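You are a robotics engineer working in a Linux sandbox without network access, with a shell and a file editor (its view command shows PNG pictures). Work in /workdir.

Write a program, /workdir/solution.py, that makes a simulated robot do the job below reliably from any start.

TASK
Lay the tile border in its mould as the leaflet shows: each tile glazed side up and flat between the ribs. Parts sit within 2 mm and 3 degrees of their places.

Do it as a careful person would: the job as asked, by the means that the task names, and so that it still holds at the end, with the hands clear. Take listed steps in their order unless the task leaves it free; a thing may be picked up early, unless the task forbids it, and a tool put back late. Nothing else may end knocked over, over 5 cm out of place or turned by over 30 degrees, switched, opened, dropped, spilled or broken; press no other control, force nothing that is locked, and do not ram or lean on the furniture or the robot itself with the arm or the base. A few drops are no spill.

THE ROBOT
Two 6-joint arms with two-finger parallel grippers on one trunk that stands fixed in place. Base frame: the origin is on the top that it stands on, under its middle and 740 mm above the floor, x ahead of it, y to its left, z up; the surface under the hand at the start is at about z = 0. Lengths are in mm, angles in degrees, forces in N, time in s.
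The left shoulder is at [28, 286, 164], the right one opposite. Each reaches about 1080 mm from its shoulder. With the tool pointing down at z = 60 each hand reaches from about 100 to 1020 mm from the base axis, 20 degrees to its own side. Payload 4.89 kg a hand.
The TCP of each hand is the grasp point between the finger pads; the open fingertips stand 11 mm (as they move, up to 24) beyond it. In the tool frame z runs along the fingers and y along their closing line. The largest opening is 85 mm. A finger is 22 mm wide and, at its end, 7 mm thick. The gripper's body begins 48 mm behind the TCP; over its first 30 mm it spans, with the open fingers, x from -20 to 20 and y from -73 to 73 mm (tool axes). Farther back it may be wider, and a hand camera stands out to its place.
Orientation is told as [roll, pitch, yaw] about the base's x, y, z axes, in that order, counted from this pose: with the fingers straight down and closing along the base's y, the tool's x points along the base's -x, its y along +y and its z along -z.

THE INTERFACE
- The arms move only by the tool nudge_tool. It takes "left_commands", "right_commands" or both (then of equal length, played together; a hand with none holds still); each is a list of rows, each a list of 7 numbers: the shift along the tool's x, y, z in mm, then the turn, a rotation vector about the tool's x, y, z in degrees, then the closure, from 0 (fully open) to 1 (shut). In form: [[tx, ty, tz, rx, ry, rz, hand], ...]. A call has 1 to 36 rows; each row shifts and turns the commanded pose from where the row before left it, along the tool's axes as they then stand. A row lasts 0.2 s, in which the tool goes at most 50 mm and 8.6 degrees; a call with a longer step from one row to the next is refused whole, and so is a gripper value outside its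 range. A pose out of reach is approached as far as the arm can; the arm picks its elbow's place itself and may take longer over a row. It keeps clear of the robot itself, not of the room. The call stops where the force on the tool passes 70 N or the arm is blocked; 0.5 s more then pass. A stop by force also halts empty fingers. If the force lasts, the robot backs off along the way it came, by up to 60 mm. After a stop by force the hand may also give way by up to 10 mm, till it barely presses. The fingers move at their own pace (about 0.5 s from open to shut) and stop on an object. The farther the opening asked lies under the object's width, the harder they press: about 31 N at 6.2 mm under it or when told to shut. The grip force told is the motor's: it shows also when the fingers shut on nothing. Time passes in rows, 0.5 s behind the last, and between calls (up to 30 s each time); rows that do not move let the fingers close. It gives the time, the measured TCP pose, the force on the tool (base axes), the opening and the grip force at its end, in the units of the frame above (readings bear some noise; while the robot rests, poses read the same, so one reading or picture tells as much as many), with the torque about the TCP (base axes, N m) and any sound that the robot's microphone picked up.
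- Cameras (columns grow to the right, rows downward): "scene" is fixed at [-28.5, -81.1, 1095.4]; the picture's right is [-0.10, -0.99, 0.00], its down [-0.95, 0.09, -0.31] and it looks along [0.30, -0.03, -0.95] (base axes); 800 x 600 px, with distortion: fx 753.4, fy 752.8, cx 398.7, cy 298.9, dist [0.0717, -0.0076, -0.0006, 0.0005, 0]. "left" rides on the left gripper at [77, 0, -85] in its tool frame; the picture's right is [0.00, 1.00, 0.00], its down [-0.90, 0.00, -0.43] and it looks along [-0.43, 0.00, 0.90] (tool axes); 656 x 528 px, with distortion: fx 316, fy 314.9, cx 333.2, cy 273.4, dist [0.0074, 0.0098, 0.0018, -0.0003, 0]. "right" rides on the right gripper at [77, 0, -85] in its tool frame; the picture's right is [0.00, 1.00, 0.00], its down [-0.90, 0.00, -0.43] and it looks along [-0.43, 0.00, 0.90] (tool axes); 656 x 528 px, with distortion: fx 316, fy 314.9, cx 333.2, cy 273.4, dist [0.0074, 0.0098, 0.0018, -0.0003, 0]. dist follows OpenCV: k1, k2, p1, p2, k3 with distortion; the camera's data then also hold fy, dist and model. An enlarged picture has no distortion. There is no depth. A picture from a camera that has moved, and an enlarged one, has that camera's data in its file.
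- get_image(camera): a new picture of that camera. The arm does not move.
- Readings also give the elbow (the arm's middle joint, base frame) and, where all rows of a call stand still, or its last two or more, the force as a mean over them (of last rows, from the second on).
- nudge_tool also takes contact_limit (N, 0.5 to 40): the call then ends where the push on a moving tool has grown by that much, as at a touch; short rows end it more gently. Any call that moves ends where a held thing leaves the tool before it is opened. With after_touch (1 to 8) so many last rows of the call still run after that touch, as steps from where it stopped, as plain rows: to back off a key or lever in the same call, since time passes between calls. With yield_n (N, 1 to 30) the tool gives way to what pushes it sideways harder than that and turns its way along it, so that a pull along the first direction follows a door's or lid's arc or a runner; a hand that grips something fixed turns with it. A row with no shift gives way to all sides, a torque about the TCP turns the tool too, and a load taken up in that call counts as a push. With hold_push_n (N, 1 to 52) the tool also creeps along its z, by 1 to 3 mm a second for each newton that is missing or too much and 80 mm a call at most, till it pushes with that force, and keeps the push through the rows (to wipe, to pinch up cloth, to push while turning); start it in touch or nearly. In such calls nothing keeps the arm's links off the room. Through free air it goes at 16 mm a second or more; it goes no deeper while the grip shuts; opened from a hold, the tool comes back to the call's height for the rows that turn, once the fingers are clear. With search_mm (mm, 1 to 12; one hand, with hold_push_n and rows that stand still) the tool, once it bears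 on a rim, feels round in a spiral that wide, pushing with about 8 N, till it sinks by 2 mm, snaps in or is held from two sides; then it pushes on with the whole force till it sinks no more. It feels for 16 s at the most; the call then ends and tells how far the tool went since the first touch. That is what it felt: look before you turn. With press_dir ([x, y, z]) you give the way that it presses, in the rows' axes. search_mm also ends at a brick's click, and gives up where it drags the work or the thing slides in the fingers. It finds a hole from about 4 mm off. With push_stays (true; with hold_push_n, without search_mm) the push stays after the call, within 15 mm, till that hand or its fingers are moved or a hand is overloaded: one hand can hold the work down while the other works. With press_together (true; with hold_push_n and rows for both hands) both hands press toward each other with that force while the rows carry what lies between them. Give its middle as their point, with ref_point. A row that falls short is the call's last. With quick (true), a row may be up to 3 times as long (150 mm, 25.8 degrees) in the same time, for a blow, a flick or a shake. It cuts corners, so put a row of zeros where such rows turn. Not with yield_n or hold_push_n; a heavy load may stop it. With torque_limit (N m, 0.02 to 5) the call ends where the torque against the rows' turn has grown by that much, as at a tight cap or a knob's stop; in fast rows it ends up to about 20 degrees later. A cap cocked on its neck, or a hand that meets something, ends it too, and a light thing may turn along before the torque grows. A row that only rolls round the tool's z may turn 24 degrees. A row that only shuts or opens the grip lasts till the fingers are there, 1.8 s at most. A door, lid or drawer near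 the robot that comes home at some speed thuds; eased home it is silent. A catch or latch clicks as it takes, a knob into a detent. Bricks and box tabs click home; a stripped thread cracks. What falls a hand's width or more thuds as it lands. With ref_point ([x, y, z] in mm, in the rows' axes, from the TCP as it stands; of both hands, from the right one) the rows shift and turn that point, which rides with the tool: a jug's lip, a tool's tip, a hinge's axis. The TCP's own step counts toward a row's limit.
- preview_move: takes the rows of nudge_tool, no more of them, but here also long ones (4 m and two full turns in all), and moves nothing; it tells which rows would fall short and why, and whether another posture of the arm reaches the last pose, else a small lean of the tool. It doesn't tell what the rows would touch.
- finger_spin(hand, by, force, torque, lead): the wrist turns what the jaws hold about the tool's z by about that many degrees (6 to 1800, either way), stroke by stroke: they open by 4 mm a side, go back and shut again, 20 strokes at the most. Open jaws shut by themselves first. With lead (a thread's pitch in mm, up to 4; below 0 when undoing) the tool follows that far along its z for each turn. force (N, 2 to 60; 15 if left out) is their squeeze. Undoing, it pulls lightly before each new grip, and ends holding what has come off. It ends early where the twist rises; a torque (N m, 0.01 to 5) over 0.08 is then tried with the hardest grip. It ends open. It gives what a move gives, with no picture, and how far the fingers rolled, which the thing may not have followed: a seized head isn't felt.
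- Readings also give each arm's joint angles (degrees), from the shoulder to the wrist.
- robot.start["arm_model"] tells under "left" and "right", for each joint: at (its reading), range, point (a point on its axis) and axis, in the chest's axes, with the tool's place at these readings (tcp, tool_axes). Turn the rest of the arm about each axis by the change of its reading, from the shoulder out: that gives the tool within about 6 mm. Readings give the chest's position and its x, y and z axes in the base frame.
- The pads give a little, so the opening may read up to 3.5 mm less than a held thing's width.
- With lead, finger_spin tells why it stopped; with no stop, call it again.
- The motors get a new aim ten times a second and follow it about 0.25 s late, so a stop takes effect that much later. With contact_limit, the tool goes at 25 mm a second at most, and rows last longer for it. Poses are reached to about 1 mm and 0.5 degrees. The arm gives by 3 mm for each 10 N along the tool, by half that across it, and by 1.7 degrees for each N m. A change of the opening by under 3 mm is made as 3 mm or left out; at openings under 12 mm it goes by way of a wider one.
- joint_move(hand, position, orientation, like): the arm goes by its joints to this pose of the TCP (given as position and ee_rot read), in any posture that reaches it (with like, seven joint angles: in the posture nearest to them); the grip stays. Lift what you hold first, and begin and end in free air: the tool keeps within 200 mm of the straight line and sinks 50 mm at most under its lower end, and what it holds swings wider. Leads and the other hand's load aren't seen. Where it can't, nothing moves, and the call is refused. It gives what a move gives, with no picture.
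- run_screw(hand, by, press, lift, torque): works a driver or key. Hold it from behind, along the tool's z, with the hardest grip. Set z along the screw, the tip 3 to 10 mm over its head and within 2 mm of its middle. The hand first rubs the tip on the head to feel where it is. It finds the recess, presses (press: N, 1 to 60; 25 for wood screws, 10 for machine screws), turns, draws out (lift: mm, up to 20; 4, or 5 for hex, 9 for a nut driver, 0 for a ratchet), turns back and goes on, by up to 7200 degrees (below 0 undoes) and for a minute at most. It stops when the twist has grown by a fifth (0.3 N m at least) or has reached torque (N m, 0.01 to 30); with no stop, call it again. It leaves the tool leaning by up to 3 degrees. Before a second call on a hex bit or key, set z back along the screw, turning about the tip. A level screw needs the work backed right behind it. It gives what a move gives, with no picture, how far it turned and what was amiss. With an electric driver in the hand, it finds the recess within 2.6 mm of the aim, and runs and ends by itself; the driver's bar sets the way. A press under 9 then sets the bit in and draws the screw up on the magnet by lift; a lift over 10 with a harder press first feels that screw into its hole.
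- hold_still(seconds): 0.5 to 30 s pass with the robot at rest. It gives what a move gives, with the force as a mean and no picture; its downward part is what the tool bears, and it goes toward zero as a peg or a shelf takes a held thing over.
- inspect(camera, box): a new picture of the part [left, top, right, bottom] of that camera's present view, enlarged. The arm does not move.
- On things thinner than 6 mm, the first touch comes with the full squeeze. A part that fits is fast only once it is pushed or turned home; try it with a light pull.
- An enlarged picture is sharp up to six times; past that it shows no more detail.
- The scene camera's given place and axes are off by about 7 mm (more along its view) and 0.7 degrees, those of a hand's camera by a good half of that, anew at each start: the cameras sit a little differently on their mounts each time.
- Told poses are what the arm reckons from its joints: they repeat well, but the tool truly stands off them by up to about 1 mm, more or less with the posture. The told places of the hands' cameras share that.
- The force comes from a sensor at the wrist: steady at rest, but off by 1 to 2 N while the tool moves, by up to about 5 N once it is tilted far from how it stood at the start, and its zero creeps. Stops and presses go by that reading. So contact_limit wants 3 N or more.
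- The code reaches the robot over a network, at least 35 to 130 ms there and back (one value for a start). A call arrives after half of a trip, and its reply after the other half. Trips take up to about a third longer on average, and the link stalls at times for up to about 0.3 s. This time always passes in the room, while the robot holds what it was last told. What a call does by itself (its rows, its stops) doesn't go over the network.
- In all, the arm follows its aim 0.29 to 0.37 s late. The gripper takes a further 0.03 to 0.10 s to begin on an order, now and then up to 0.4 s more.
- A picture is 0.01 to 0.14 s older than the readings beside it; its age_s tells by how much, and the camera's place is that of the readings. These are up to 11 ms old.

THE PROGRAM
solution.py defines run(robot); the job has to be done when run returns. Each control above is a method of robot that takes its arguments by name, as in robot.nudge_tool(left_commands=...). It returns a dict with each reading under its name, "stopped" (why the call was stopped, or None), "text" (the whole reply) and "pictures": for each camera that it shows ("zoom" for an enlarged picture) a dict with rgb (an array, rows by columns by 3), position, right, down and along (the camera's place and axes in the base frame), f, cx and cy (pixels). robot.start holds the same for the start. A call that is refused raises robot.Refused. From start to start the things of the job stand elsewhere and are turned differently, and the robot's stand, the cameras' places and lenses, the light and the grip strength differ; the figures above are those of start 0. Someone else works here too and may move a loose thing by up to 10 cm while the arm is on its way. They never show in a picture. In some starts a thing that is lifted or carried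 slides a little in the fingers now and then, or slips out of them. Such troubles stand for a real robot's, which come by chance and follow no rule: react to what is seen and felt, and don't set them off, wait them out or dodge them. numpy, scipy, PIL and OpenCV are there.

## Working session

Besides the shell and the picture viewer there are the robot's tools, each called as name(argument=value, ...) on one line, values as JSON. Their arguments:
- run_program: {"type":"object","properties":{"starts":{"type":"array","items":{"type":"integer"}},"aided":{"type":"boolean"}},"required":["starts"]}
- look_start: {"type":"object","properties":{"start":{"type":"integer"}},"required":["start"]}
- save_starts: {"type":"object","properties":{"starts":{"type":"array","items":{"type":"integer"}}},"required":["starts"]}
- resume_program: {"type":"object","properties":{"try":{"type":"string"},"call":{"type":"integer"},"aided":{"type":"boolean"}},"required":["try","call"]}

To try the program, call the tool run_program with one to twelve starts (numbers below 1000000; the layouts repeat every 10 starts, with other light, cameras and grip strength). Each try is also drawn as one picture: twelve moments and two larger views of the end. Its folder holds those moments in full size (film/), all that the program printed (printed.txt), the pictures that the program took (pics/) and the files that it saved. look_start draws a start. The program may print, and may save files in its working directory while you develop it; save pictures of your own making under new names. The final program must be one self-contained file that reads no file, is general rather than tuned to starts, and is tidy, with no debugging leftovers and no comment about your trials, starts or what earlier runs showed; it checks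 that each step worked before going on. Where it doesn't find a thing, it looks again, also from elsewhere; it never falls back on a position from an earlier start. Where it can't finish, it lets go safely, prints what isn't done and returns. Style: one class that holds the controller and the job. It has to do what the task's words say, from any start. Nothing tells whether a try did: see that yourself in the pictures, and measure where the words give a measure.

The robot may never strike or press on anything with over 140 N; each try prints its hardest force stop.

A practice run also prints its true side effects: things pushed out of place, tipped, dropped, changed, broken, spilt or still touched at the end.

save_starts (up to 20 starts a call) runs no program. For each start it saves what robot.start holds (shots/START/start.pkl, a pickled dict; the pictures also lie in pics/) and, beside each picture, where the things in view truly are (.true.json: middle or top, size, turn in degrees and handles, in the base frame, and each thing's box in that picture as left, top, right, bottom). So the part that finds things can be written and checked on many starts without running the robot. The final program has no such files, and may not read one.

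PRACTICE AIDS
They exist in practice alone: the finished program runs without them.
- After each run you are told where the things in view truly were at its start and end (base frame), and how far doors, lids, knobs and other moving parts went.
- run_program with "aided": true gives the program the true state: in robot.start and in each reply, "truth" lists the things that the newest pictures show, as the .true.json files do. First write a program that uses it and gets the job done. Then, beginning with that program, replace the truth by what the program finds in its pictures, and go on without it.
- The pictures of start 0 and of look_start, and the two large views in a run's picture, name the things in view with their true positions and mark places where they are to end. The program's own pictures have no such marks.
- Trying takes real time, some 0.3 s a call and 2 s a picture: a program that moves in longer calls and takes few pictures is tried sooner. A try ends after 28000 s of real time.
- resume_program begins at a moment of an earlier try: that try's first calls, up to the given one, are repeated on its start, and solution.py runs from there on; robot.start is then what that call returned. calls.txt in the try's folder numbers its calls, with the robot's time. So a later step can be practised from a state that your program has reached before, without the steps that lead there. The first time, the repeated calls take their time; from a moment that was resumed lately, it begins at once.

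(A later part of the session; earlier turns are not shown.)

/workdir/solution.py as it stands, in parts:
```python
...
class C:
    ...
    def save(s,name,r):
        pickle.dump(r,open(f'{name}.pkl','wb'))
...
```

View /workdir/runs/002_start0/film.png

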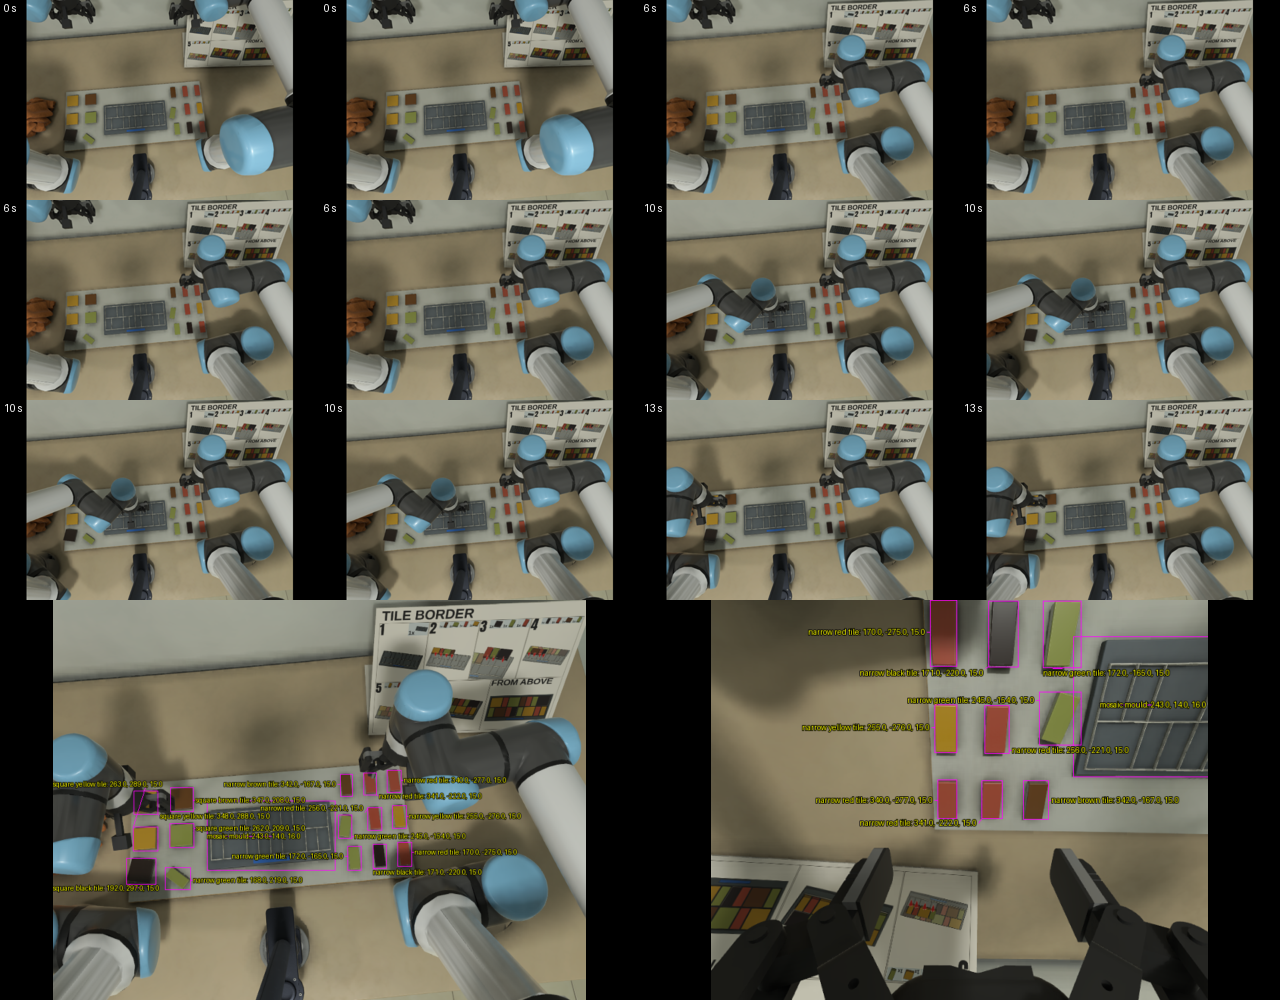

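```bash
cd /workdir; cat > mont.py <<'EOF'
import sys
from PIL import Image
def mont(out,files,cols=2,rot=False,scale=1):
    ims=[Image.open(f).convert('RGB') for f in files]
    if rot: ims=[i.rotate(180) for i in ims]
    if scale!=1: ims=[i.resize((int(i.width*scale),int(i.height*scale)),Image.LANCZOS) for i in ims]
    w=max(i.width for i in ims);h=max(i.height for i in ims)
    W=Image.new('RGB',(w*cols,h*((len(ims)+cols-1)//cols)))
    for k,i in enumerate(ims): W.paste(i,((k%cols)*w,(k//cols)*h))
    W.save(out)
if __name__=='__main__':
    mont(sys.argv[1],sys.argv[5:],int(sys.argv[2]),bool(int(sys.argv[3])),float(sys.argv[4]))
EOF
P=runs/002_start0/pics; python3 mont.py my/a.png 2 1 1 $P/008_zoom.png $P/007_zoom.png $P/006_zoom.png $P/005_zoom.png $P/003_right.png $P/004_zoom.png;  python3 mont.py my/b.png 2 0 1 $P/013_left.png $P/014_zoom.png $P/016_left.png $P/017_zoom.png $P/011_right.png $P/020_left.png
```

```text
(no output)
```

View /workdir/my/a.png

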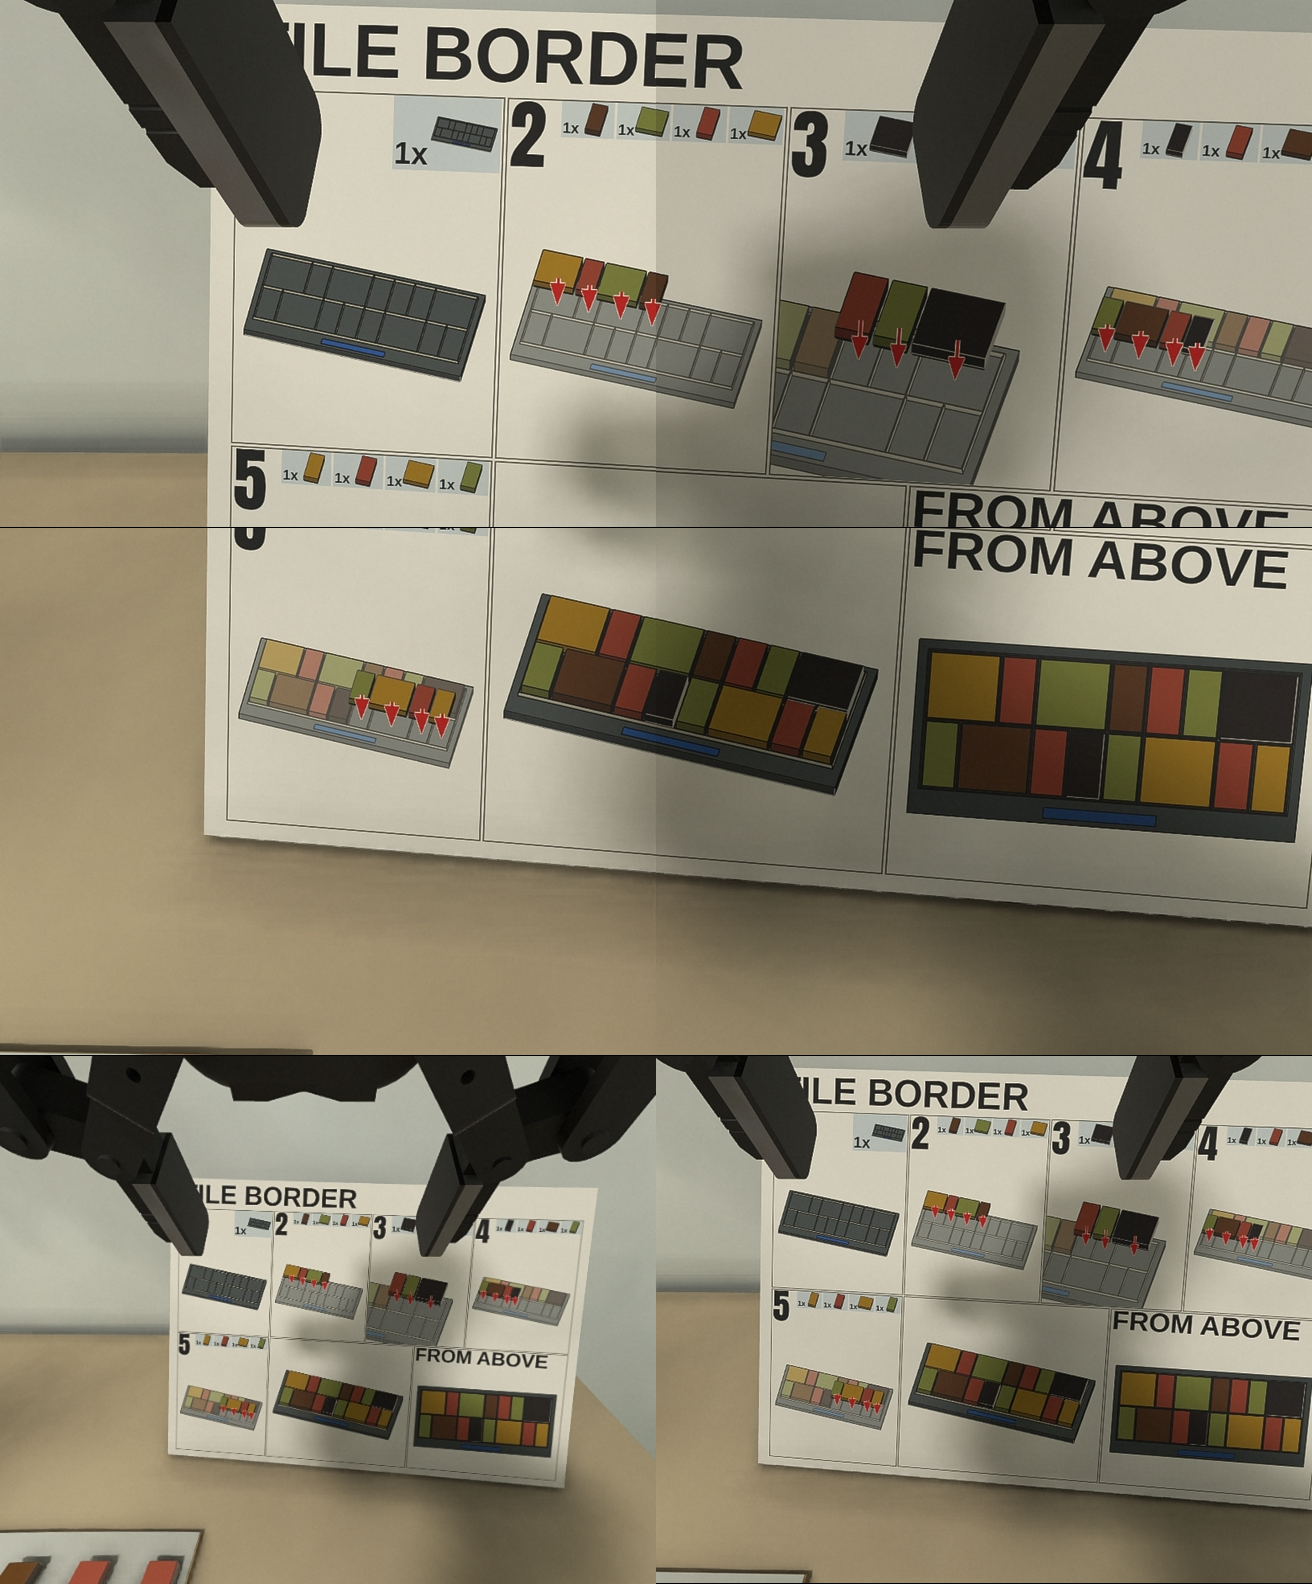

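View /workdir/my/b.png

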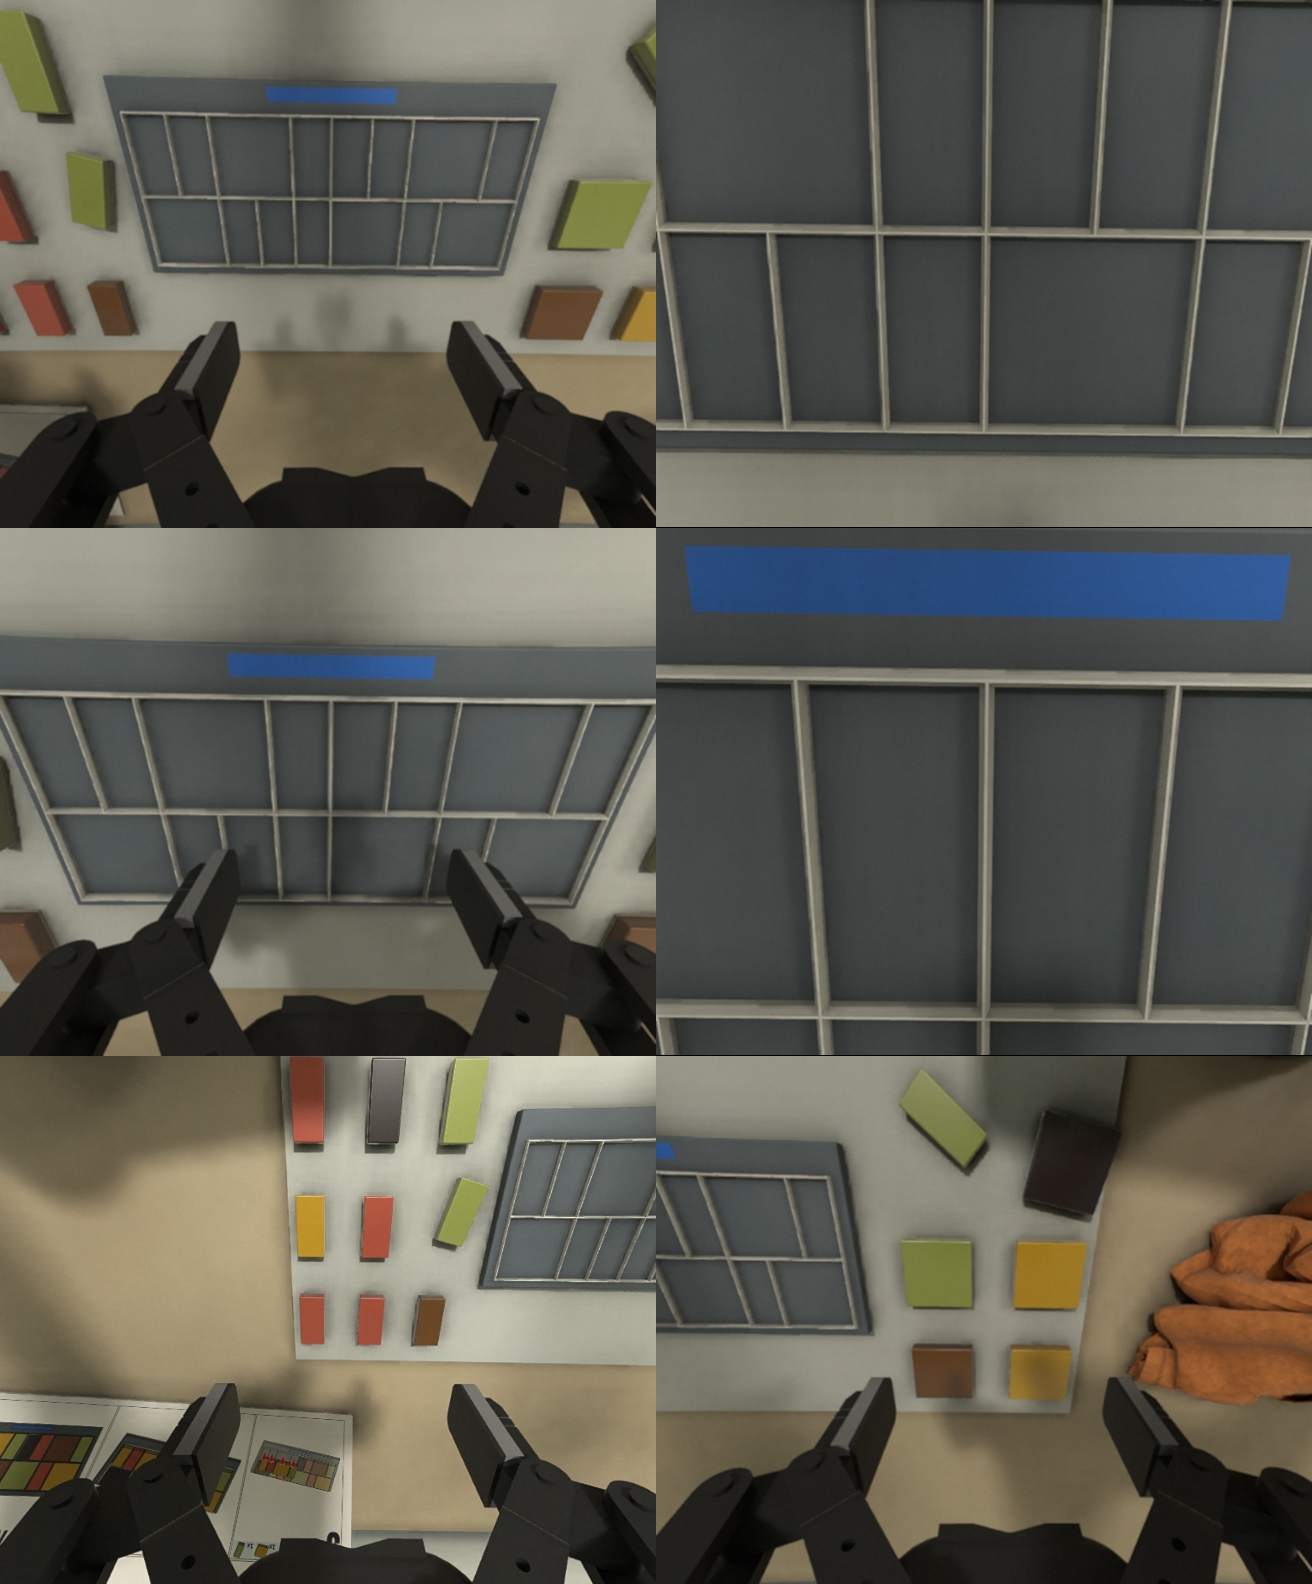

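```bash
cd /workdir; python3 -c "
import pickle
for s in range(0,20,3):
    p=pickle.load(open(f'shots/{s}/start.pkl','rb'))
    for c in ('left','right','scene'):
        q=p['pictures'][c]; print(s,c,q['f'],q['fy'],q['cx'],q['cy'],q['dist'],q['rgb'].shape)
"
F=""; for s in 1 2 3 4 5 6 7 8 9 11 13 15; do F="$F shots/$s/pics/000_right.png"; done; python3 mont.py my/a.png 4 1 0.7 $F
cat > base_dev.py <<'EOF'
import numpy as np, pickle, time
from scipy.spatial.transform import Rotation as Rot
R0=np.diag([-1.,1,-1])
def ori(rpy): return Rot.from_euler('xyz',rpy,degrees=True).as_matrix()@R0
class C:
    def __init__(s,robot):
        s.r=robot; s.last=robot.start; s.grip={'left':0,'right':0}; s.n=0; s.log=[]
    def pose(s,h): return np.array(s.last[h+'_position']),ori(s.last[h+'_ee_rot'])
    def rows(s,h,p,rpy,step=40):
        p0,Ra=s.pose(h); Rb=ori(rpy); p=np.array(p,float)
        rv=Rot.from_matrix(Ra.T@Rb).as_rotvec(degrees=True)
        n=int(max(1,np.ceil(np.linalg.norm(p-p0)/step),np.ceil(np.linalg.norm(rv)/8)))
        rows=[];R=Ra
        for i in range(n):
            rows.append([*(R.T@(p-p0)/n),*(rv/n),s.grip[h]]); R=R@Rot.from_rotvec(rv/n,degrees=True).as_matrix()
        return [[float(x) for x in r] for r in rows]
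    def go(s,h,p,rpy,grip=None,step=40,**kw):
        if grip is not None: s.grip[h]=grip
        s.last=s.r.nudge_tool(**{h+'_commands':s.rows(h,p,rpy,step)},**kw)
        s.show(h,f'{p} {rpy}')
    def raw(s,h,rows,**kw):
        s.last=s.r.nudge_tool(**{h+'_commands':rows},**kw); s.show(h,f'raw {rows}')
    def show(s,h,t):
        L=s.last; print(h,t,'->',L[h+'_position'],L[h+'_ee_rot'],'F',L[h+'_contact_force'],'op',L[h+'_opening'],L[h+'_grip_force'],L['stopped'],L['time_s'])
    def pic(s,h,name,box=None):
        r=s.r.get_image(camera=h) if box is None else s.r.inspect(camera=h,box=box)
        q=dict(r['pictures'][h if box is None else 'zoom']); q['hand']=h; q['name']=name
        q['tcp']=r.get(h+'_position',s.last.get(h+'_position')); q['rot']=r.get(h+'_ee_rot',s.last.get(h+'_ee_rot')); q['keys']=list(r)
        q['truth']=r.get('truth')
        s.log.append(q); pickle.dump(s.log,open('log.pkl','wb'))
EOF
cat base_dev.py > solution.py; cat >> solution.py <<'EOF'
def run(robot):
    c=C(robot)
    h='left'
    c.go(h,[300,60,200],[0,0,0])
    print(robot.preview_move(left_commands=c.rows(h,[243,14,100],[0,0,90]))['text'])
    print(robot.preview_move(left_commands=c.rows(h,[243,14,100],[0,0,-90])))
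    for p,rpy in [([280,14,130],[0,0,0]),([243,50,130],[0,0,90]),([243,60,70],[0,0,90]),([243,-20,70],[0,0,90]),([260,14,70],[0,0,0]),([243,-20,130],[0,0,-90]),([243,-20,70],[0,0,-90]),([243,60,70],[0,0,-90]),([300,14,70],[0,20,0])]:
        c.go(h,p,rpy)
        c.raw(h,[[0,0,0,0,0,0,0]])
        c.pic(h,'full')
        c.pic(h,'zoom',[170,80,498,344])
    c.pic(h,'z6',[280,150,390,238])
    c.go(h,[243,14,60],[0,0,0])
    for g in (0.2,0.3,0.4,0.42,0.5,0.7,1.0):
        c.go(h,[350,14,50],[0,0,0],grip=g)
        c.go(h,[350,14,10],[0,0,0],step=2,contact_limit=4)
        c.last=robot.hold_still(seconds=0.5); c.show(h,'hold')
        c.go(h,[350,14,50],[0,0,0])
EOF
```

```text
0 left 316.0 314.9 333.2 273.4 [ 0.0074  0.0098  0.0018 -0.0003  0.    ] (528, 656, 3)
0 right 316.0 314.9 333.2 273.4 [ 0.0074  0.0098  0.0018 -0.0003  0.    ] (528, 656, 3)
0 scene 753.4 752.8 398.7 298.9 [ 0.0717 -0.0076 -0.0006  0.0005  0.    ] (600, 800, 3)
3 left 316.0 314.9 333.2 273.4 [ 0.0074  0.0098  0.0018 -0.0003  0.    ] (528, 656, 3)
3 right 316.0 314.9 333.2 273.4 [ 0.0074  0.0098  0.0018 -0.0003  0.    ] (528, 656, 3)
3 scene 779.9 779.3 398.7 298.9 [ 0.0717 -0.0076 -0.0006  0.0005  0.    ] (600, 800, 3)
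6 left 316.0 314.9 333.2 273.4 [ 0.0074  0.0098  0.0018 -0.0003  0.    ] (528, 656, 3)
6 right 316.0 314.9 333.2 273.4 [ 0.0074  0.0098  0.0018 -0.0003  0.    ] (528, 656, 3)
6 scene 332.9 332.6 398.7 298.9 [ 0.0717 -0.0076 -0.0006  0.0005  0.    ] (600, 800, 3)
9 left 316.0 314.9 333.2 273.4 [ 0.0074  0.0098  0.0018 -0.0003  0.    ] (528, 656, 3)
9 right 316.0 314.9 333.2 273.4 [ 0.0074  0.0098  0.0018 -0.0003  0.    ] (528, 656, 3)
9 scene 467.1 466.7 398.7 298.9 [ 0.0717 -0.0076 -0.0006  0.0005  0.    ] (600, 800, 3)
12 left 316.0 314.9 333.2 273.4 [ 0.0074  0.0098  0.0018 -0.0003  0.    ] (528, 656, 3)
12 right 316.0 314.9 333.2 273.4 [ 0.0074  0.0098  0.0018 -0.0003  0.    ] (528, 656, 3)
12 scene 662.9 662.4 398.7 298.9 [ 0.0717 -0.0076 -0.0006  0.0005  0.    ] (600, 800, 3)
15 left 316.0 314.9 333.2 273.4 [ 0.0074  0.0098  0.0018 -0.0003  0.    ] (528, 656, 3)
15 right 316.0 314.9 333.2 273.4 [ 0.0074  0.0098  0.0018 -0.0003  0.    ] (528, 656, 3)
15 scene 767.1 766.5 398.7 298.9 [ 0.0717 -0.0076 -0.0006  0.0005  0.    ] (600, 800, 3)
18 left 316.0 314.9 333.2 273.4 [ 0.0074  0.0098  0.0018 -0.0003  0.    ] (528, 656, 3)
18 right 316.0 314.9 333.2 273.4 [ 0.0074  0.0098  0.0018 -0.0003  0.    ] (528, 656, 3)
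18 scene 795.9 795.2 398.7 298.9 [ 0.0717 -0.0076 -0.0006  0.0005  0.    ] (600, 800, 3)
```

run_program(starts=[0], aided=true)

```text
start 0: the program ran to its end; ended at 81 s after 69 calls; force stops 0; side effects: none; picture: runs/003_start0/film.png
truly, at the start (base frame, mm): mosaic mould middle [243.0, 14.0, 16.0], turned -91.0 degrees; square yellow tile middle [348.0, 288.0, 15.0], turned -91.0 degrees; narrow red tile middle [256.0, -221.0, 15.0], turned -91.0 degrees; square green tile middle [262.0, 209.0, 15.0], turned -91.0 degrees; narrow brown tile middle [342.0, -167.0, 15.0], turned -91.0 degrees; narrow red tile middle [170.0, -275.0, 15.0], turned -91.0 degrees; narrow green tile middle [172.0, -165.0, 15.0], turned -91.0 degrees; square black tile middle [192.0, 297.0, 15.0], turned 167.0 degrees; narrow green tile middle [168.0, 219.0, 15.0], turned -41.0 degrees; square brown tile middle [347.0, 208.0, 15.0], turned -91.0 degrees; narrow red tile middle [340.0, -277.0, 15.0], turned -91.0 degrees; narrow black tile middle [171.0, -220.0, 15.0], turned -91.0 degrees; narrow green tile middle [245.0, -154.0, 15.0], turned 75.0 degrees; square yellow tile middle [263.0, 289.0, 15.0], turned -91.0 degrees; narrow red tile middle [341.0, -222.0, 15.0], turned -91.0 degrees; narrow yellow tile middle [255.0, -276.0, 15.0], turned -91.0 degrees
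truly, at the end (base frame, mm): mosaic mould middle [243.0, 14.0, 16.0], turned -91.0 degrees; square yellow tile middle [348.0, 288.0, 15.0], turned -91.0 degrees; narrow red tile middle [256.0, -221.0, 15.0], turned -91.0 degrees; square green tile middle [262.0, 209.0, 15.0], turned -91.0 degrees; narrow brown tile middle [342.0, -167.0, 15.0], turned -91.0 degrees; narrow red tile middle [170.0, -275.0, 15.0], turned -91.0 degrees; narrow green tile middle [172.0, -165.0, 15.0], turned -91.0 degrees; square black tile middle [192.0, 297.0, 15.0], turned 167.0 degrees; narrow green tile middle [168.0, 219.0, 15.0], turned -41.0 degrees; square brown tile middle [347.0, 208.0, 15.0], turned -91.0 degrees; narrow red tile middle [340.0, -277.0, 15.0], turned -91.0 degrees; narrow black tile middle [171.0, -220.0, 15.0], turned -91.0 degrees; narrow green tile middle [245.0, -154.0, 15.0], turned 75.0 degrees; square yellow tile middle [263.0, 289.0, 15.0], turned -91.0 degrees; narrow red tile middle [341.0, -222.0, 15.0], turned -91.0 degrees; narrow yellow tile middle [255.0, -276.0, 15.0], turned -91.0 degrees
old -> [350.5, 13.9, 29.6] [-0.1, 0.1, -0.2] F [0.0, 0.1, 0.9] op 51.1 0.4 None 54.3
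left [350, 14, 50] [0, 0, 0] -> [350.3, 13.8, 49.7] [-0.1, 0.1, 0.3] F [-0.3, 0.2, 0.4] op 51.1 0.0 None 55.3
left [350, 14, 50] [0, 0, 0] -> [349.5, 13.9, 50.0] [0.2, 0.1, 0.0] F [0.4, 0.2, 0.3] op 48.4 0.0 None 56.9
left [350, 14, 10] [0, 0, 0] -> [349.4, 14.0, 30.4] [0.2, 0.1, 0.0] F [-0.5, 0.5, 1.7] op 48.4 0.0 stopped in row 13 (left hand): the force on the tool changed by as much as was asked; the commanded pose now lies on the row's line, as far along as the tool got 60.1
left hold -> [349.4, 13.9, 30.5] [0.2, 0.0, 0.0] F [-0.2, 0.3, 1.4] op 48.4 0.0 None 61.2
left [350, 14, 50] [0, 0, 0] -> [350.4, 14.7, 49.5] [0.1, -0.1, 0.0] F [0.0, 0.4, 0.3] op 48.4 0.1 None 62.2
left [350, 14, 50] [0, 0, 0] -> [350.0, 13.8, 50.4] [-0.4, 0.0, 0.0] F [-0.1, -0.1, 0.3] op 42.5 0.0 None 63.9
left [350, 14, 10] [0, 0, 0] -> [350.2, 14.0, 31.2] [0.1, 0.0, -0.1] F [-0.3, 0.0, 0.8] op 42.5 0.0 stopped in row 13 (left hand): the force on the tool changed by as much as was asked; the commanded pose now lies on the row's line, as far along as the tool got 67.0
left hold -> [350.2, 14.0, 31.2] [0.1, -0.1, 0.0] F [-0.2, 0.0, 0.7] op 42.5 0.2 None 68.0
left [350, 14, 50] [0, 0, 0] -> [349.2, 13.8, 49.7] [0.1, -0.1, -0.1] F [-0.3, 0.3, 0.1] op 42.5 0.2 None 69.0
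left [350, 14, 50] [0, 0, 0] -> [350.3, 13.7, 49.8] [-0.2, 0.3, 0.0] F [0.1, 0.2, -0.2] op 25.1 0.1 None 70.7
left [350, 14, 10] [0, 0, 0] -> [350.0, 14.0, 32.9] [-0.2, 0.3, 0.0] F [0.8, 0.0, 1.1] op 25.1 0.0 stopped in row 11 (left hand): the force on the tool changed by as much as was asked; the commanded pose now lies on the row's line, as far along as the tool got 73.5
left hold -> [350.0, 14.0, 32.9] [-0.2, 0.3, 0.0] F [0.4, 0.1, 1.0] op 25.1 0.1 None 74.5
left [350, 14, 50] [0, 0, 0] -> [350.9, 13.8, 50.3] [0.2, -0.3, 0.0] F [-0.3, 0.5, 0.0] op 25.1 0.1 None 75.6
left [350, 14, 50] [0, 0, 0] -> [349.8, 14.1, 49.3] [-0.2, 0.3, 0.0] F [0.0, 0.3, 0.5] op 0.0 22.1 None 76.6
left [350, 14, 10] [0, 0, 0] -> [349.6, 14.2, 32.9] [-0.2, 0.3, 0.0] F [-0.2, 0.2, 1.0] op 0.0 22.5 stopped in row 11 (left hand): the force on the tool changed by as much as was asked; the commanded pose now lies on the row's line, as far along as the tool got 79.3
left hold -> [349.6, 14.2, 32.9] [-0.2, 0.3, 0.0] F [-0.3, 0.4, 0.8] op 0.0 22.2 None 80.4
left [350, 14, 50] [0, 0, 0] -> [349.8, 14.3, 50.1] [0.2, -0.3, 0.0] F [0.0, 0.5, 0.0] op 0.0 22.5 None 81.4
```

View /workdir/my/a.png

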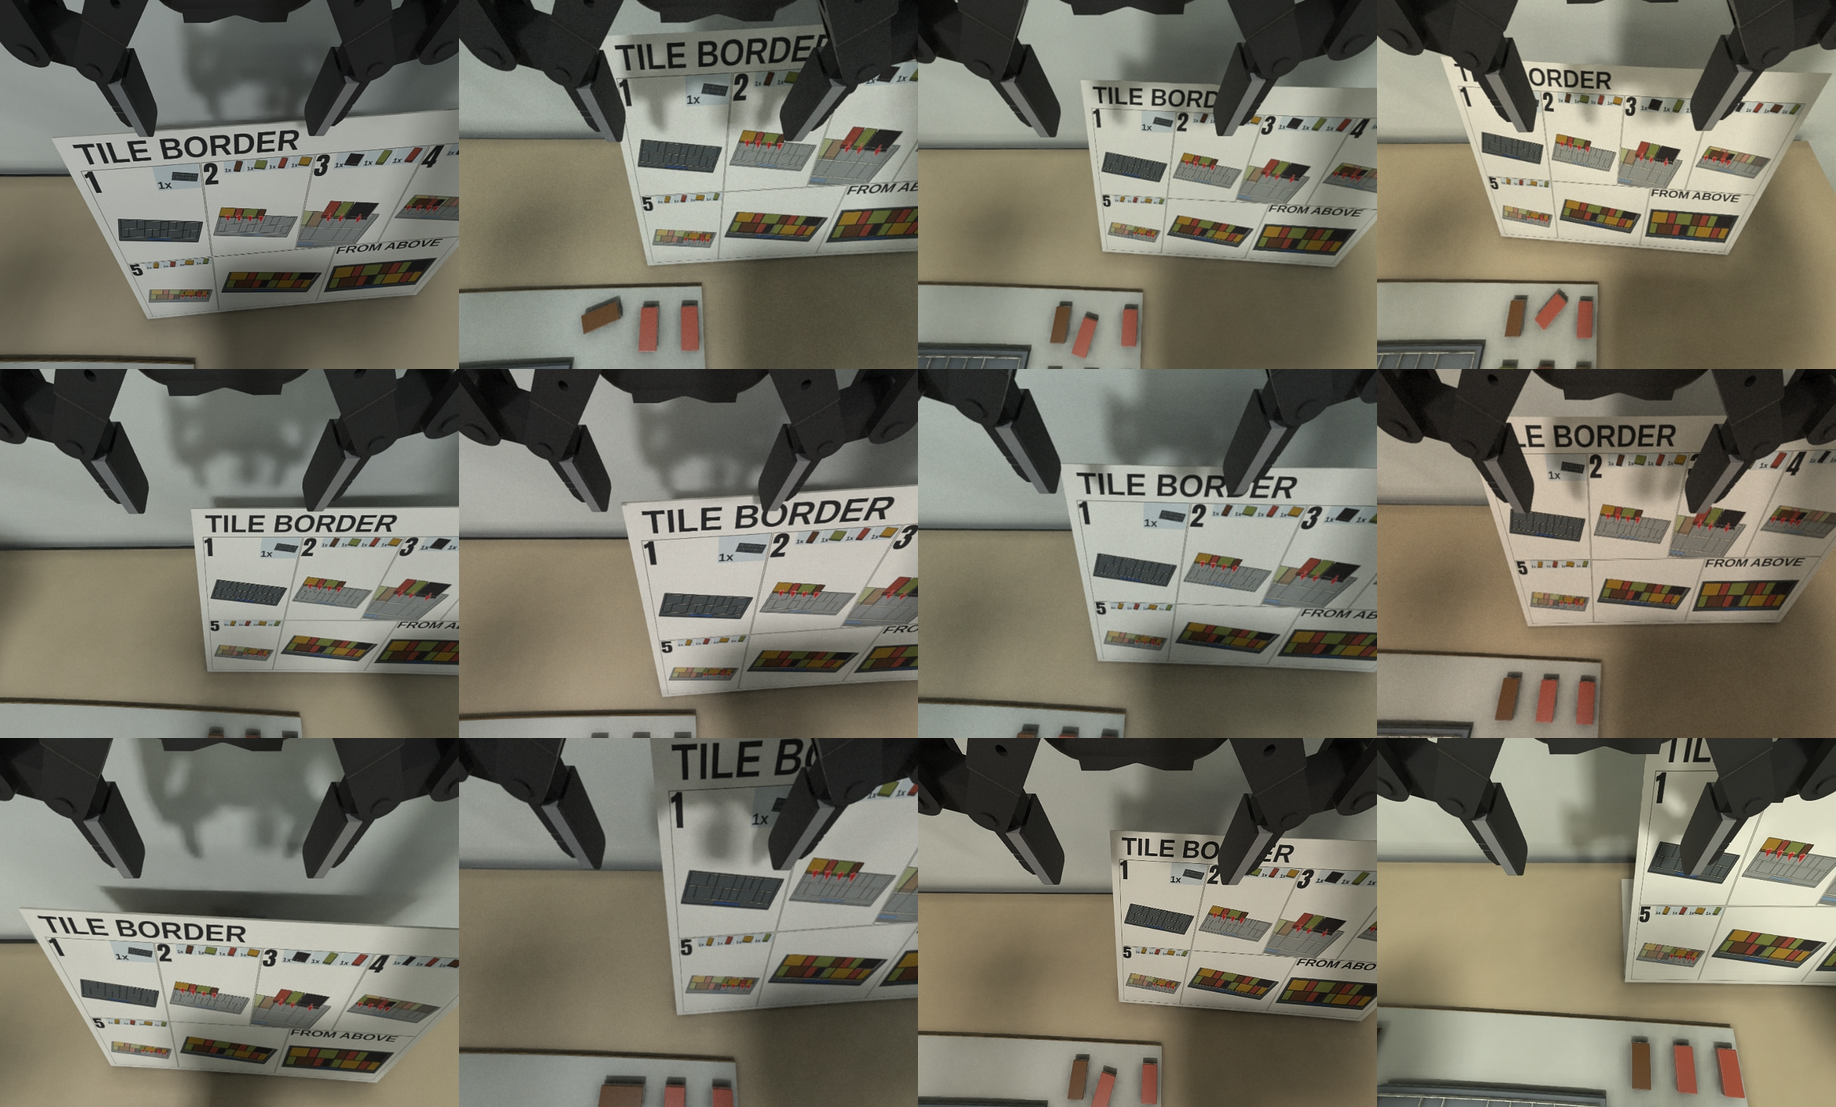

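```bash
cd /workdir; cut -c1-260 runs/003_start0/printed.txt | head -60; python3 -c "
import pickle
L=pickle.load(open('runs/003_start0/log.pkl','rb'))
for q in L: print(q['name'],q['tcp'],q['rot'],q['position'],q['along'],q['f'],q['cx'],q['cy'],q['rgb'].shape)
print(L[0]['keys'],L[1]['keys'])
"; F=$(ls runs/003_start0/pics/*_left.png | tail -9); python3 mont.py my/a.png 3 0 1 $F;  F=$(ls runs/003_start0/pics/*_zoom.png | tail -1); python3 mont.py my/b.png 1 0 2 $F
```

```text
left [300, 60, 200] [0, 0, 0] -> [299.2, 60.3, 199.8] [0.1, -0.1, 0.0] F [0.4, 0.2, 0.8] op 85.2 0.0 None 2.4
every row is in reach
{'stopped': None, 'text': 'every row is in reach', 'every row is in reach': '', 'truth': [{'name': 'mosaic mould', 'centre': [243.0, 14.0, 16.0], 'size': [276.0, 132.0, 14.0], 'yaw': -91.0, 'tilt': 0, 'foot_top_z': [9.0, 23.0]}, {'name': 'square yellow tile', 
left [280, 14, 130] [0, 0, 0] -> [280.4, 14.4, 130.4] [0.1, 0.0, 0.0] F [0.0, 0.5, 0.4] op 85.2 0.1 None 4.0
left raw [[0, 0, 0, 0, 0, 0, 0]] -> [280.4, 14.6, 130.5] [0.0, 0.0, 0.0] F [0.1, 0.7, 0.4] op 85.2 0.1 None 4.9
left [243, 50, 130] [0, 0, 90] -> [242.7, 49.1, 130.2] [-0.1, 0.3, 90.0] F [0.4, 0.1, 0.2] op 85.2 0.2 None 8.3
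left raw [[0, 0, 0, 0, 0, 0, 0]] -> [242.7, 49.1, 130.2] [-0.1, 0.3, 90.0] F [0.5, 0.4, 0.2] op 85.2 0.2 None 9.3
left [243, 60, 70] [0, 0, 90] -> [243.3, 59.8, 70.2] [0.4, -0.3, 90.0] F [0.0, 0.0, 0.9] op 85.2 0.1 None 10.7
left raw [[0, 0, 0, 0, 0, 0, 0]] -> [243.3, 59.9, 70.3] [0.4, -0.3, 90.0] F [0.0, 0.0, 0.9] op 85.2 0.0 None 11.7
left [243, -20, 70] [0, 0, 90] -> [242.2, -20.0, 69.2] [-0.2, 0.0, 90.0] F [-0.2, -0.1, 0.2] op 85.2 0.1 None 13.1
left raw [[0, 0, 0, 0, 0, 0, 0]] -> [242.3, -20.0, 69.2] [-0.2, 0.2, 90.0] F [-0.1, 0.1, 0.1] op 85.2 0.0 None 14.0
left [260, 14, 70] [0, 0, 0] -> [260.4, 13.7, 70.7] [0.1, 0.0, 0.0] F [-0.4, 0.2, 0.9] op 85.2 0.1 None 17.4
left raw [[0, 0, 0, 0, 0, 0, 0]] -> [260.4, 13.7, 71.2] [0.1, 0.0, 0.0] F [-0.4, -0.1, 0.2] op 85.2 0.0 None 18.4
left [243, -20, 130] [0, 0, -90] -> [243.1, -19.8, 130.0] [0.0, -0.1, -90.0] F [-0.2, 0.6, 0.1] op 85.2 0.1 None 21.8
left raw [[0, 0, 0, 0, 0, 0, 0]] -> [243.1, -19.7, 129.8] [0.0, 0.0, -89.9] F [-0.1, 0.4, -0.1] op 85.2 0.0 None 22.8
left [243, -20, 70] [0, 0, -90] -> [242.4, -20.0, 70.3] [-0.1, 0.0, -89.9] F [-0.3, 0.0, 0.9] op 85.2 0.0 None 24.2
left raw [[0, 0, 0, 0, 0, 0, 0]] -> [242.7, -20.0, 70.2] [0.0, 0.0, -89.9] F [-0.5, -0.1, 1.0] op 85.2 0.1 None 25.1
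left [243, 60, 70] [0, 0, -90] -> [243.3, 60.5, 69.3] [-0.1, -0.2, -89.9] F [0.2, 0.1, 0.5] op 85.2 0.1 None 26.7
left raw [[0, 0, 0, 0, 0, 0, 0]] -> [243.4, 60.3, 69.5] [0.0, 0.0, -89.9] F [0.2, 0.0, 0.4] op 85.2 0.1 None 27.7
left [300, 14, 70] [0, 20, 0] -> [299.8, 13.7, 69.8] [0.0, 20.2, -0.1] F [-0.2, 1.0, 1.1] op 85.2 0.0 None 31.1
left raw [[0, 0, 0, 0, 0, 0, 0]] -> [299.8, 13.7, 69.9] [-0.1, 20.2, -0.2] F [-0.3, 1.3, 1.0] op 85.2 0.0 None 32.1
left [243, 14, 60] [0, 0, 0] -> [242.6, 14.1, 60.2] [-0.1, 0.0, -0.2] F [0.0, 0.3, 0.1] op 85.2 0.0 None 33.8
left [350, 14, 50] [0, 0, 0] -> [350.9, 14.3, 50.3] [-0.1, 0.0, 0.2] F [0.0, 0.0, 0.3] op 68.5 0.0 None 35.2
left [350, 14, 10] [0, 0, 0] -> [350.4, 14.6, 25.8] [0.0, -0.1, 0.3] F [0.0, 0.5, 1.5] op 68.5 0.5 stopped in row 15 (left hand): the force on the tool changed by as much as was asked; the commanded pose now lies on the row's line, as far along as the tool got
left hold -> [350.4, 14.6, 25.8] [-0.1, -0.1, 0.3] F [0.1, 0.4, 1.1] op 68.5 0.0 None 39.9
left [350, 14, 50] [0, 0, 0] -> [350.2, 13.8, 49.8] [-0.1, -0.2, -0.2] F [0.0, 0.4, 0.0] op 68.5 0.0 None 41.0
left [350, 14, 50] [0, 0, 0] -> [349.7, 13.7, 50.0] [0.3, 0.3, -0.2] F [0.2, 0.3, 0.4] op 59.2 0.1 None 42.6
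left [350, 14, 10] [0, 0, 0] -> [349.6, 14.4, 28.3] [0.3, 0.3, -0.2] F [-0.2, 0.8, 1.6] op 59.2 0.2 stopped in row 14 (left hand): the force on the tool changed by as much as was asked; the commanded pose now lies on the row's line, as far along as the tool go
left hold -> [349.6, 14.4, 28.3] [0.3, 0.3, -0.2] F [-0.2, 1.0, 1.6] op 59.2 0.0 None 47.2
left [350, 14, 50] [0, 0, 0] -> [349.5, 13.8, 49.6] [-0.2, -0.2, 0.3] F [0.0, 0.2, 0.0] op 59.2 0.0 None 48.5
left [350, 14, 50] [0, 0, 0] -> [350.5, 13.6, 49.6] [0.2, -0.3, -0.2] F [-0.4, 0.4, -0.3] op 51.1 0.0 None 50.1
left [350, 14, 10] [0, 0, 0] -> [350.5, 13.8, 29.6] [-0.1, 0.1, -0.2] F [-0.1, 0.2, 1.3] op 51.1 0.7 stopped in row 12 (left hand): the force on the tool changed by as much as was asked; the commanded pose now lies on the row's line, as far along as the tool g
left hold -> [350.5, 13.9, 29.6] [-0.1, 0.1, -0.2] F [0.0, 0.1, 0.9] op 51.1 0.4 None 54.3
left [350, 14, 50] [0, 0, 0] -> [350.3, 13.8, 49.7] [-0.1, 0.1, 0.3] F [-0.3, 0.2, 0.4] op 51.1 0.0 None 55.3
left [350, 14, 50] [0, 0, 0] -> [349.5, 13.9, 50.0] [0.2, 0.1, 0.0] F [0.4, 0.2, 0.3] op 48.4 0.0 None 56.9
left [350, 14, 10] [0, 0, 0] -> [349.4, 14.0, 30.4] [0.2, 0.1, 0.0] F [-0.5, 0.5, 1.7] op 48.4 0.0 stopped in row 13 (left hand): the force on the tool changed by as much as was asked; the commanded pose now lies on the row's line, as far along as the tool got
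left hold -> [349.4, 13.9, 30.5] [0.2, 0.0, 0.0] F [-0.2, 0.3, 1.4] op 48.4 0.0 None 61.2
left [350, 14, 50] [0, 0, 0] -> [350.4, 14.7, 49.5] [0.1, -0.1, 0.0] F [0.0, 0.4, 0.3] op 48.4 0.1 None 62.2
left [350, 14, 50] [0, 0, 0] -> [350.0, 13.8, 50.4] [-0.4, 0.0, 0.0] F [-0.1, -0.1, 0.3] op 42.5 0.0 None 63.9
left [350, 14, 10] [0, 0, 0] -> [350.2, 14.0, 31.2] [0.1, 0.0, -0.1] F [-0.3, 0.0, 0.8] op 42.5 0.0 stopped in row 13 (left hand): the force on the tool changed by as much as was asked; the commanded pose now lies on the row's line, as far along as the tool go
left hold -> [350.2, 14.0, 31.2] [0.1, -0.1, 0.0] F [-0.2, 0.0, 0.7] op 42.5 0.2 None 68.0
left [350, 14, 50] [0, 0, 0] -> [349.2, 13.8, 49.7] [0.1, -0.1, -0.1] F [-0.3, 0.3, 0.1] op 42.5 0.2 None 69.0
left [350, 14, 50] [0, 0, 0] -> [350.3, 13.7, 49.8] [-0.2, 0.3, 0.0] F [0.1, 0.2, -0.2] op 25.1 0.1 None 70.7
left [350, 14, 10] [0, 0, 0] -> [350.0, 14.0, 32.9] [-0.2, 0.3, 0.0] F [0.8, 0.0, 1.1] op 25.1 0.0 stopped in row 11 (left hand): the force on the tool changed by as much as was asked; the commanded pose now lies on the row's line, as far along as the tool got
left hold -> [350.0, 14.0, 32.9] [-0.2, 0.3, 0.0] F [0.4, 0.1, 1.0] op 25.1 0.1 None 74.5
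left [350, 14, 50] [0, 0, 0] -> [350.9, 13.8, 50.3] [0.2, -0.3, 0.0] F [-0.3, 0.5, 0.0] op 25.1 0.1 None 75.6
left [350, 14, 50] [0, 0, 0] -> [349.8, 14.1, 49.3] [-0.2, 0.3, 0.0] F [0.0, 0.3, 0.5] op 0.0 22.1 None 76.6
left [350, 14, 10] [0, 0, 0] -> [349.6, 14.2, 32.9] [-0.2, 0.3, 0.0] F [-0.2, 0.2, 1.0] op 0.0 22.5 stopped in row 11 (left hand): the force on the tool changed by as much as was asked; the commanded pose now lies on the row's line, as far along as the tool go
left hold -> [349.6, 14.2, 32.9] [-0.2, 0.3, 0.0] F [-0.3, 0.4, 0.8] op 0.0 22.2 None 80.4
left [350, 14, 50] [0, 0, 0] -> [349.8, 14.3, 50.1] [0.2, -0.3, 0.0] F [0.0, 0.5, 0.0] op 0.0 22.5 None 81.4
full [280.4, 14.6, 130.5] [0.0, 0.0, 0.0] [204.1  14.9 215.3] [ 4.317e-01 -8.000e-04 -9.020e-01] 316.0 333.2 273.4 (528, 656, 3)
zoom [280.4, 14.6, 130.5] [0.0, 0.0, 0.0] [204.2  14.9 215.3] [ 4.317e-01 -7.000e-04 -9.020e-01] 629.8 326.1 386.3 (527, 656, 3)
full [242.7, 49.1, 130.2] [-0.1, 0.3, 90.0] [243.  -26.7 215.3] [ 0.0034  0.4259 -0.9047] 316.0 333.2 273.4 (528, 656, 3)
zoom [242.7, 49.1, 130.2] [-0.1, 0.3, 90.0] [243.  -26.7 215.3] [ 0.0034  0.426  -0.9047] 629.8 326.1 386.3 (527, 656, 3)
full [243.3, 59.9, 70.3] [0.4, -0.3, 90.0] [244.2 -16.7 154.8] [-0.004   0.4346 -0.9007] 316.0 333.2 273.4 (528, 656, 3)
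zoom [243.3, 59.9, 70.3] [0.4, -0.3, 90.0] [244.2 -16.7 154.8] [-0.004   0.4346 -0.9007] 629.8 326.1 386.3 (527, 656, 3)
full [242.3, -20.0, 69.2] [-0.2, 0.2, 90.0] [242.8 -96.  154.8] [ 0.0049  0.4265 -0.9045] 316.0 333.2 273.4 (528, 656, 3)
zoom [242.3, -20.0, 69.2] [-0.2, 0.2, 90.0] [242.8 -96.  154.8] [ 0.0049  0.4265 -0.9045] 629.8 326.1 386.3 (527, 656, 3)
full [260.4, 13.7, 71.2] [0.1, 0.0, 0.0] [183.9  14.2 156.2] [ 4.317e-01  9.000e-04 -9.020e-01] 316.0 333.2 273.4 (528, 656, 3)
zoom [260.4, 13.7, 71.2] [0.1, 0.0, 0.0] [183.9  14.3 156.2] [ 4.317e-01  9.000e-04 -9.020e-01] 629.8 326.1 386.3 (527, 656, 3)
full [243.1, -19.7, 129.8] [0.0, 0.0, -89.9] [243.2  57.5 214.7] [ 0.0012 -0.4311 -0.9023] 316.0 333.2 273.4 (528, 656, 3)
zoom [243.1, -19.7, 129.8] [0.0, 0.0, -89.9] [243.2  57.4 214.7] [ 0.0012 -0.4312 -0.9023] 629.8 326.1 386.3 (527, 656, 3)
full [242.7, -20.0, 70.2] [0.0, 0.0, -89.9] [243.   57.5 155.3] [ 9.000e-04 -4.311e-01 -9.023e-01] 316.0 333.2 273.4 (528, 656, 3)
zoom [242.7, -20.0, 70.2] [0.0, 0.0, -89.9] [243.   57.5 155.3] [ 9.000e-04 -4.311e-01 -9.023e-01] 629.8 326.1 386.3 (527, 656, 3)
full [243.4, 60.3, 69.5] [0.0, 0.0, -89.9] [243.7 137.7 154.6] [ 0.0013 -0.431  -0.9023] 316.0 333.2 273.4 (528, 656, 3)
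zoom [243.4, 60.3, 69.5] [0.0, 0.0, -89.9] [243.7 137.7 154.6] [ 0.0013 -0.431  -0.9023] 629.8 326.1 386.3 (527, 656, 3)
full [299.8, 13.7, 69.9] [-0.1, 20.2, -0.2] [257.5  14.4 176.2] [ 0.0935 -0.0016 -0.9956] 316.0 333.2 273.4 (528, 656, 3)
zoom [299.8, 13.7, 69.9] [-0.1, 20.2, -0.2] [257.5  14.4 176.2] [ 0.0935 -0.0016 -0.9956] 629.8 326.1 386.3 (527, 656, 3)
z6 [299.8, 13.7, 69.9] [-0.1, 20.2, -0.2] [257.5  14.3 176.2] [ 0.0935 -0.0016 -0.9956] 1884.2 317.1 738.9 (527, 656, 3)
['stopped', 'text', 'taken', 'truth', 'pictures'] ['stopped', 'text', '1.99 times; it has an f, cx and cy of its own', 'truth', 'pictures']
```

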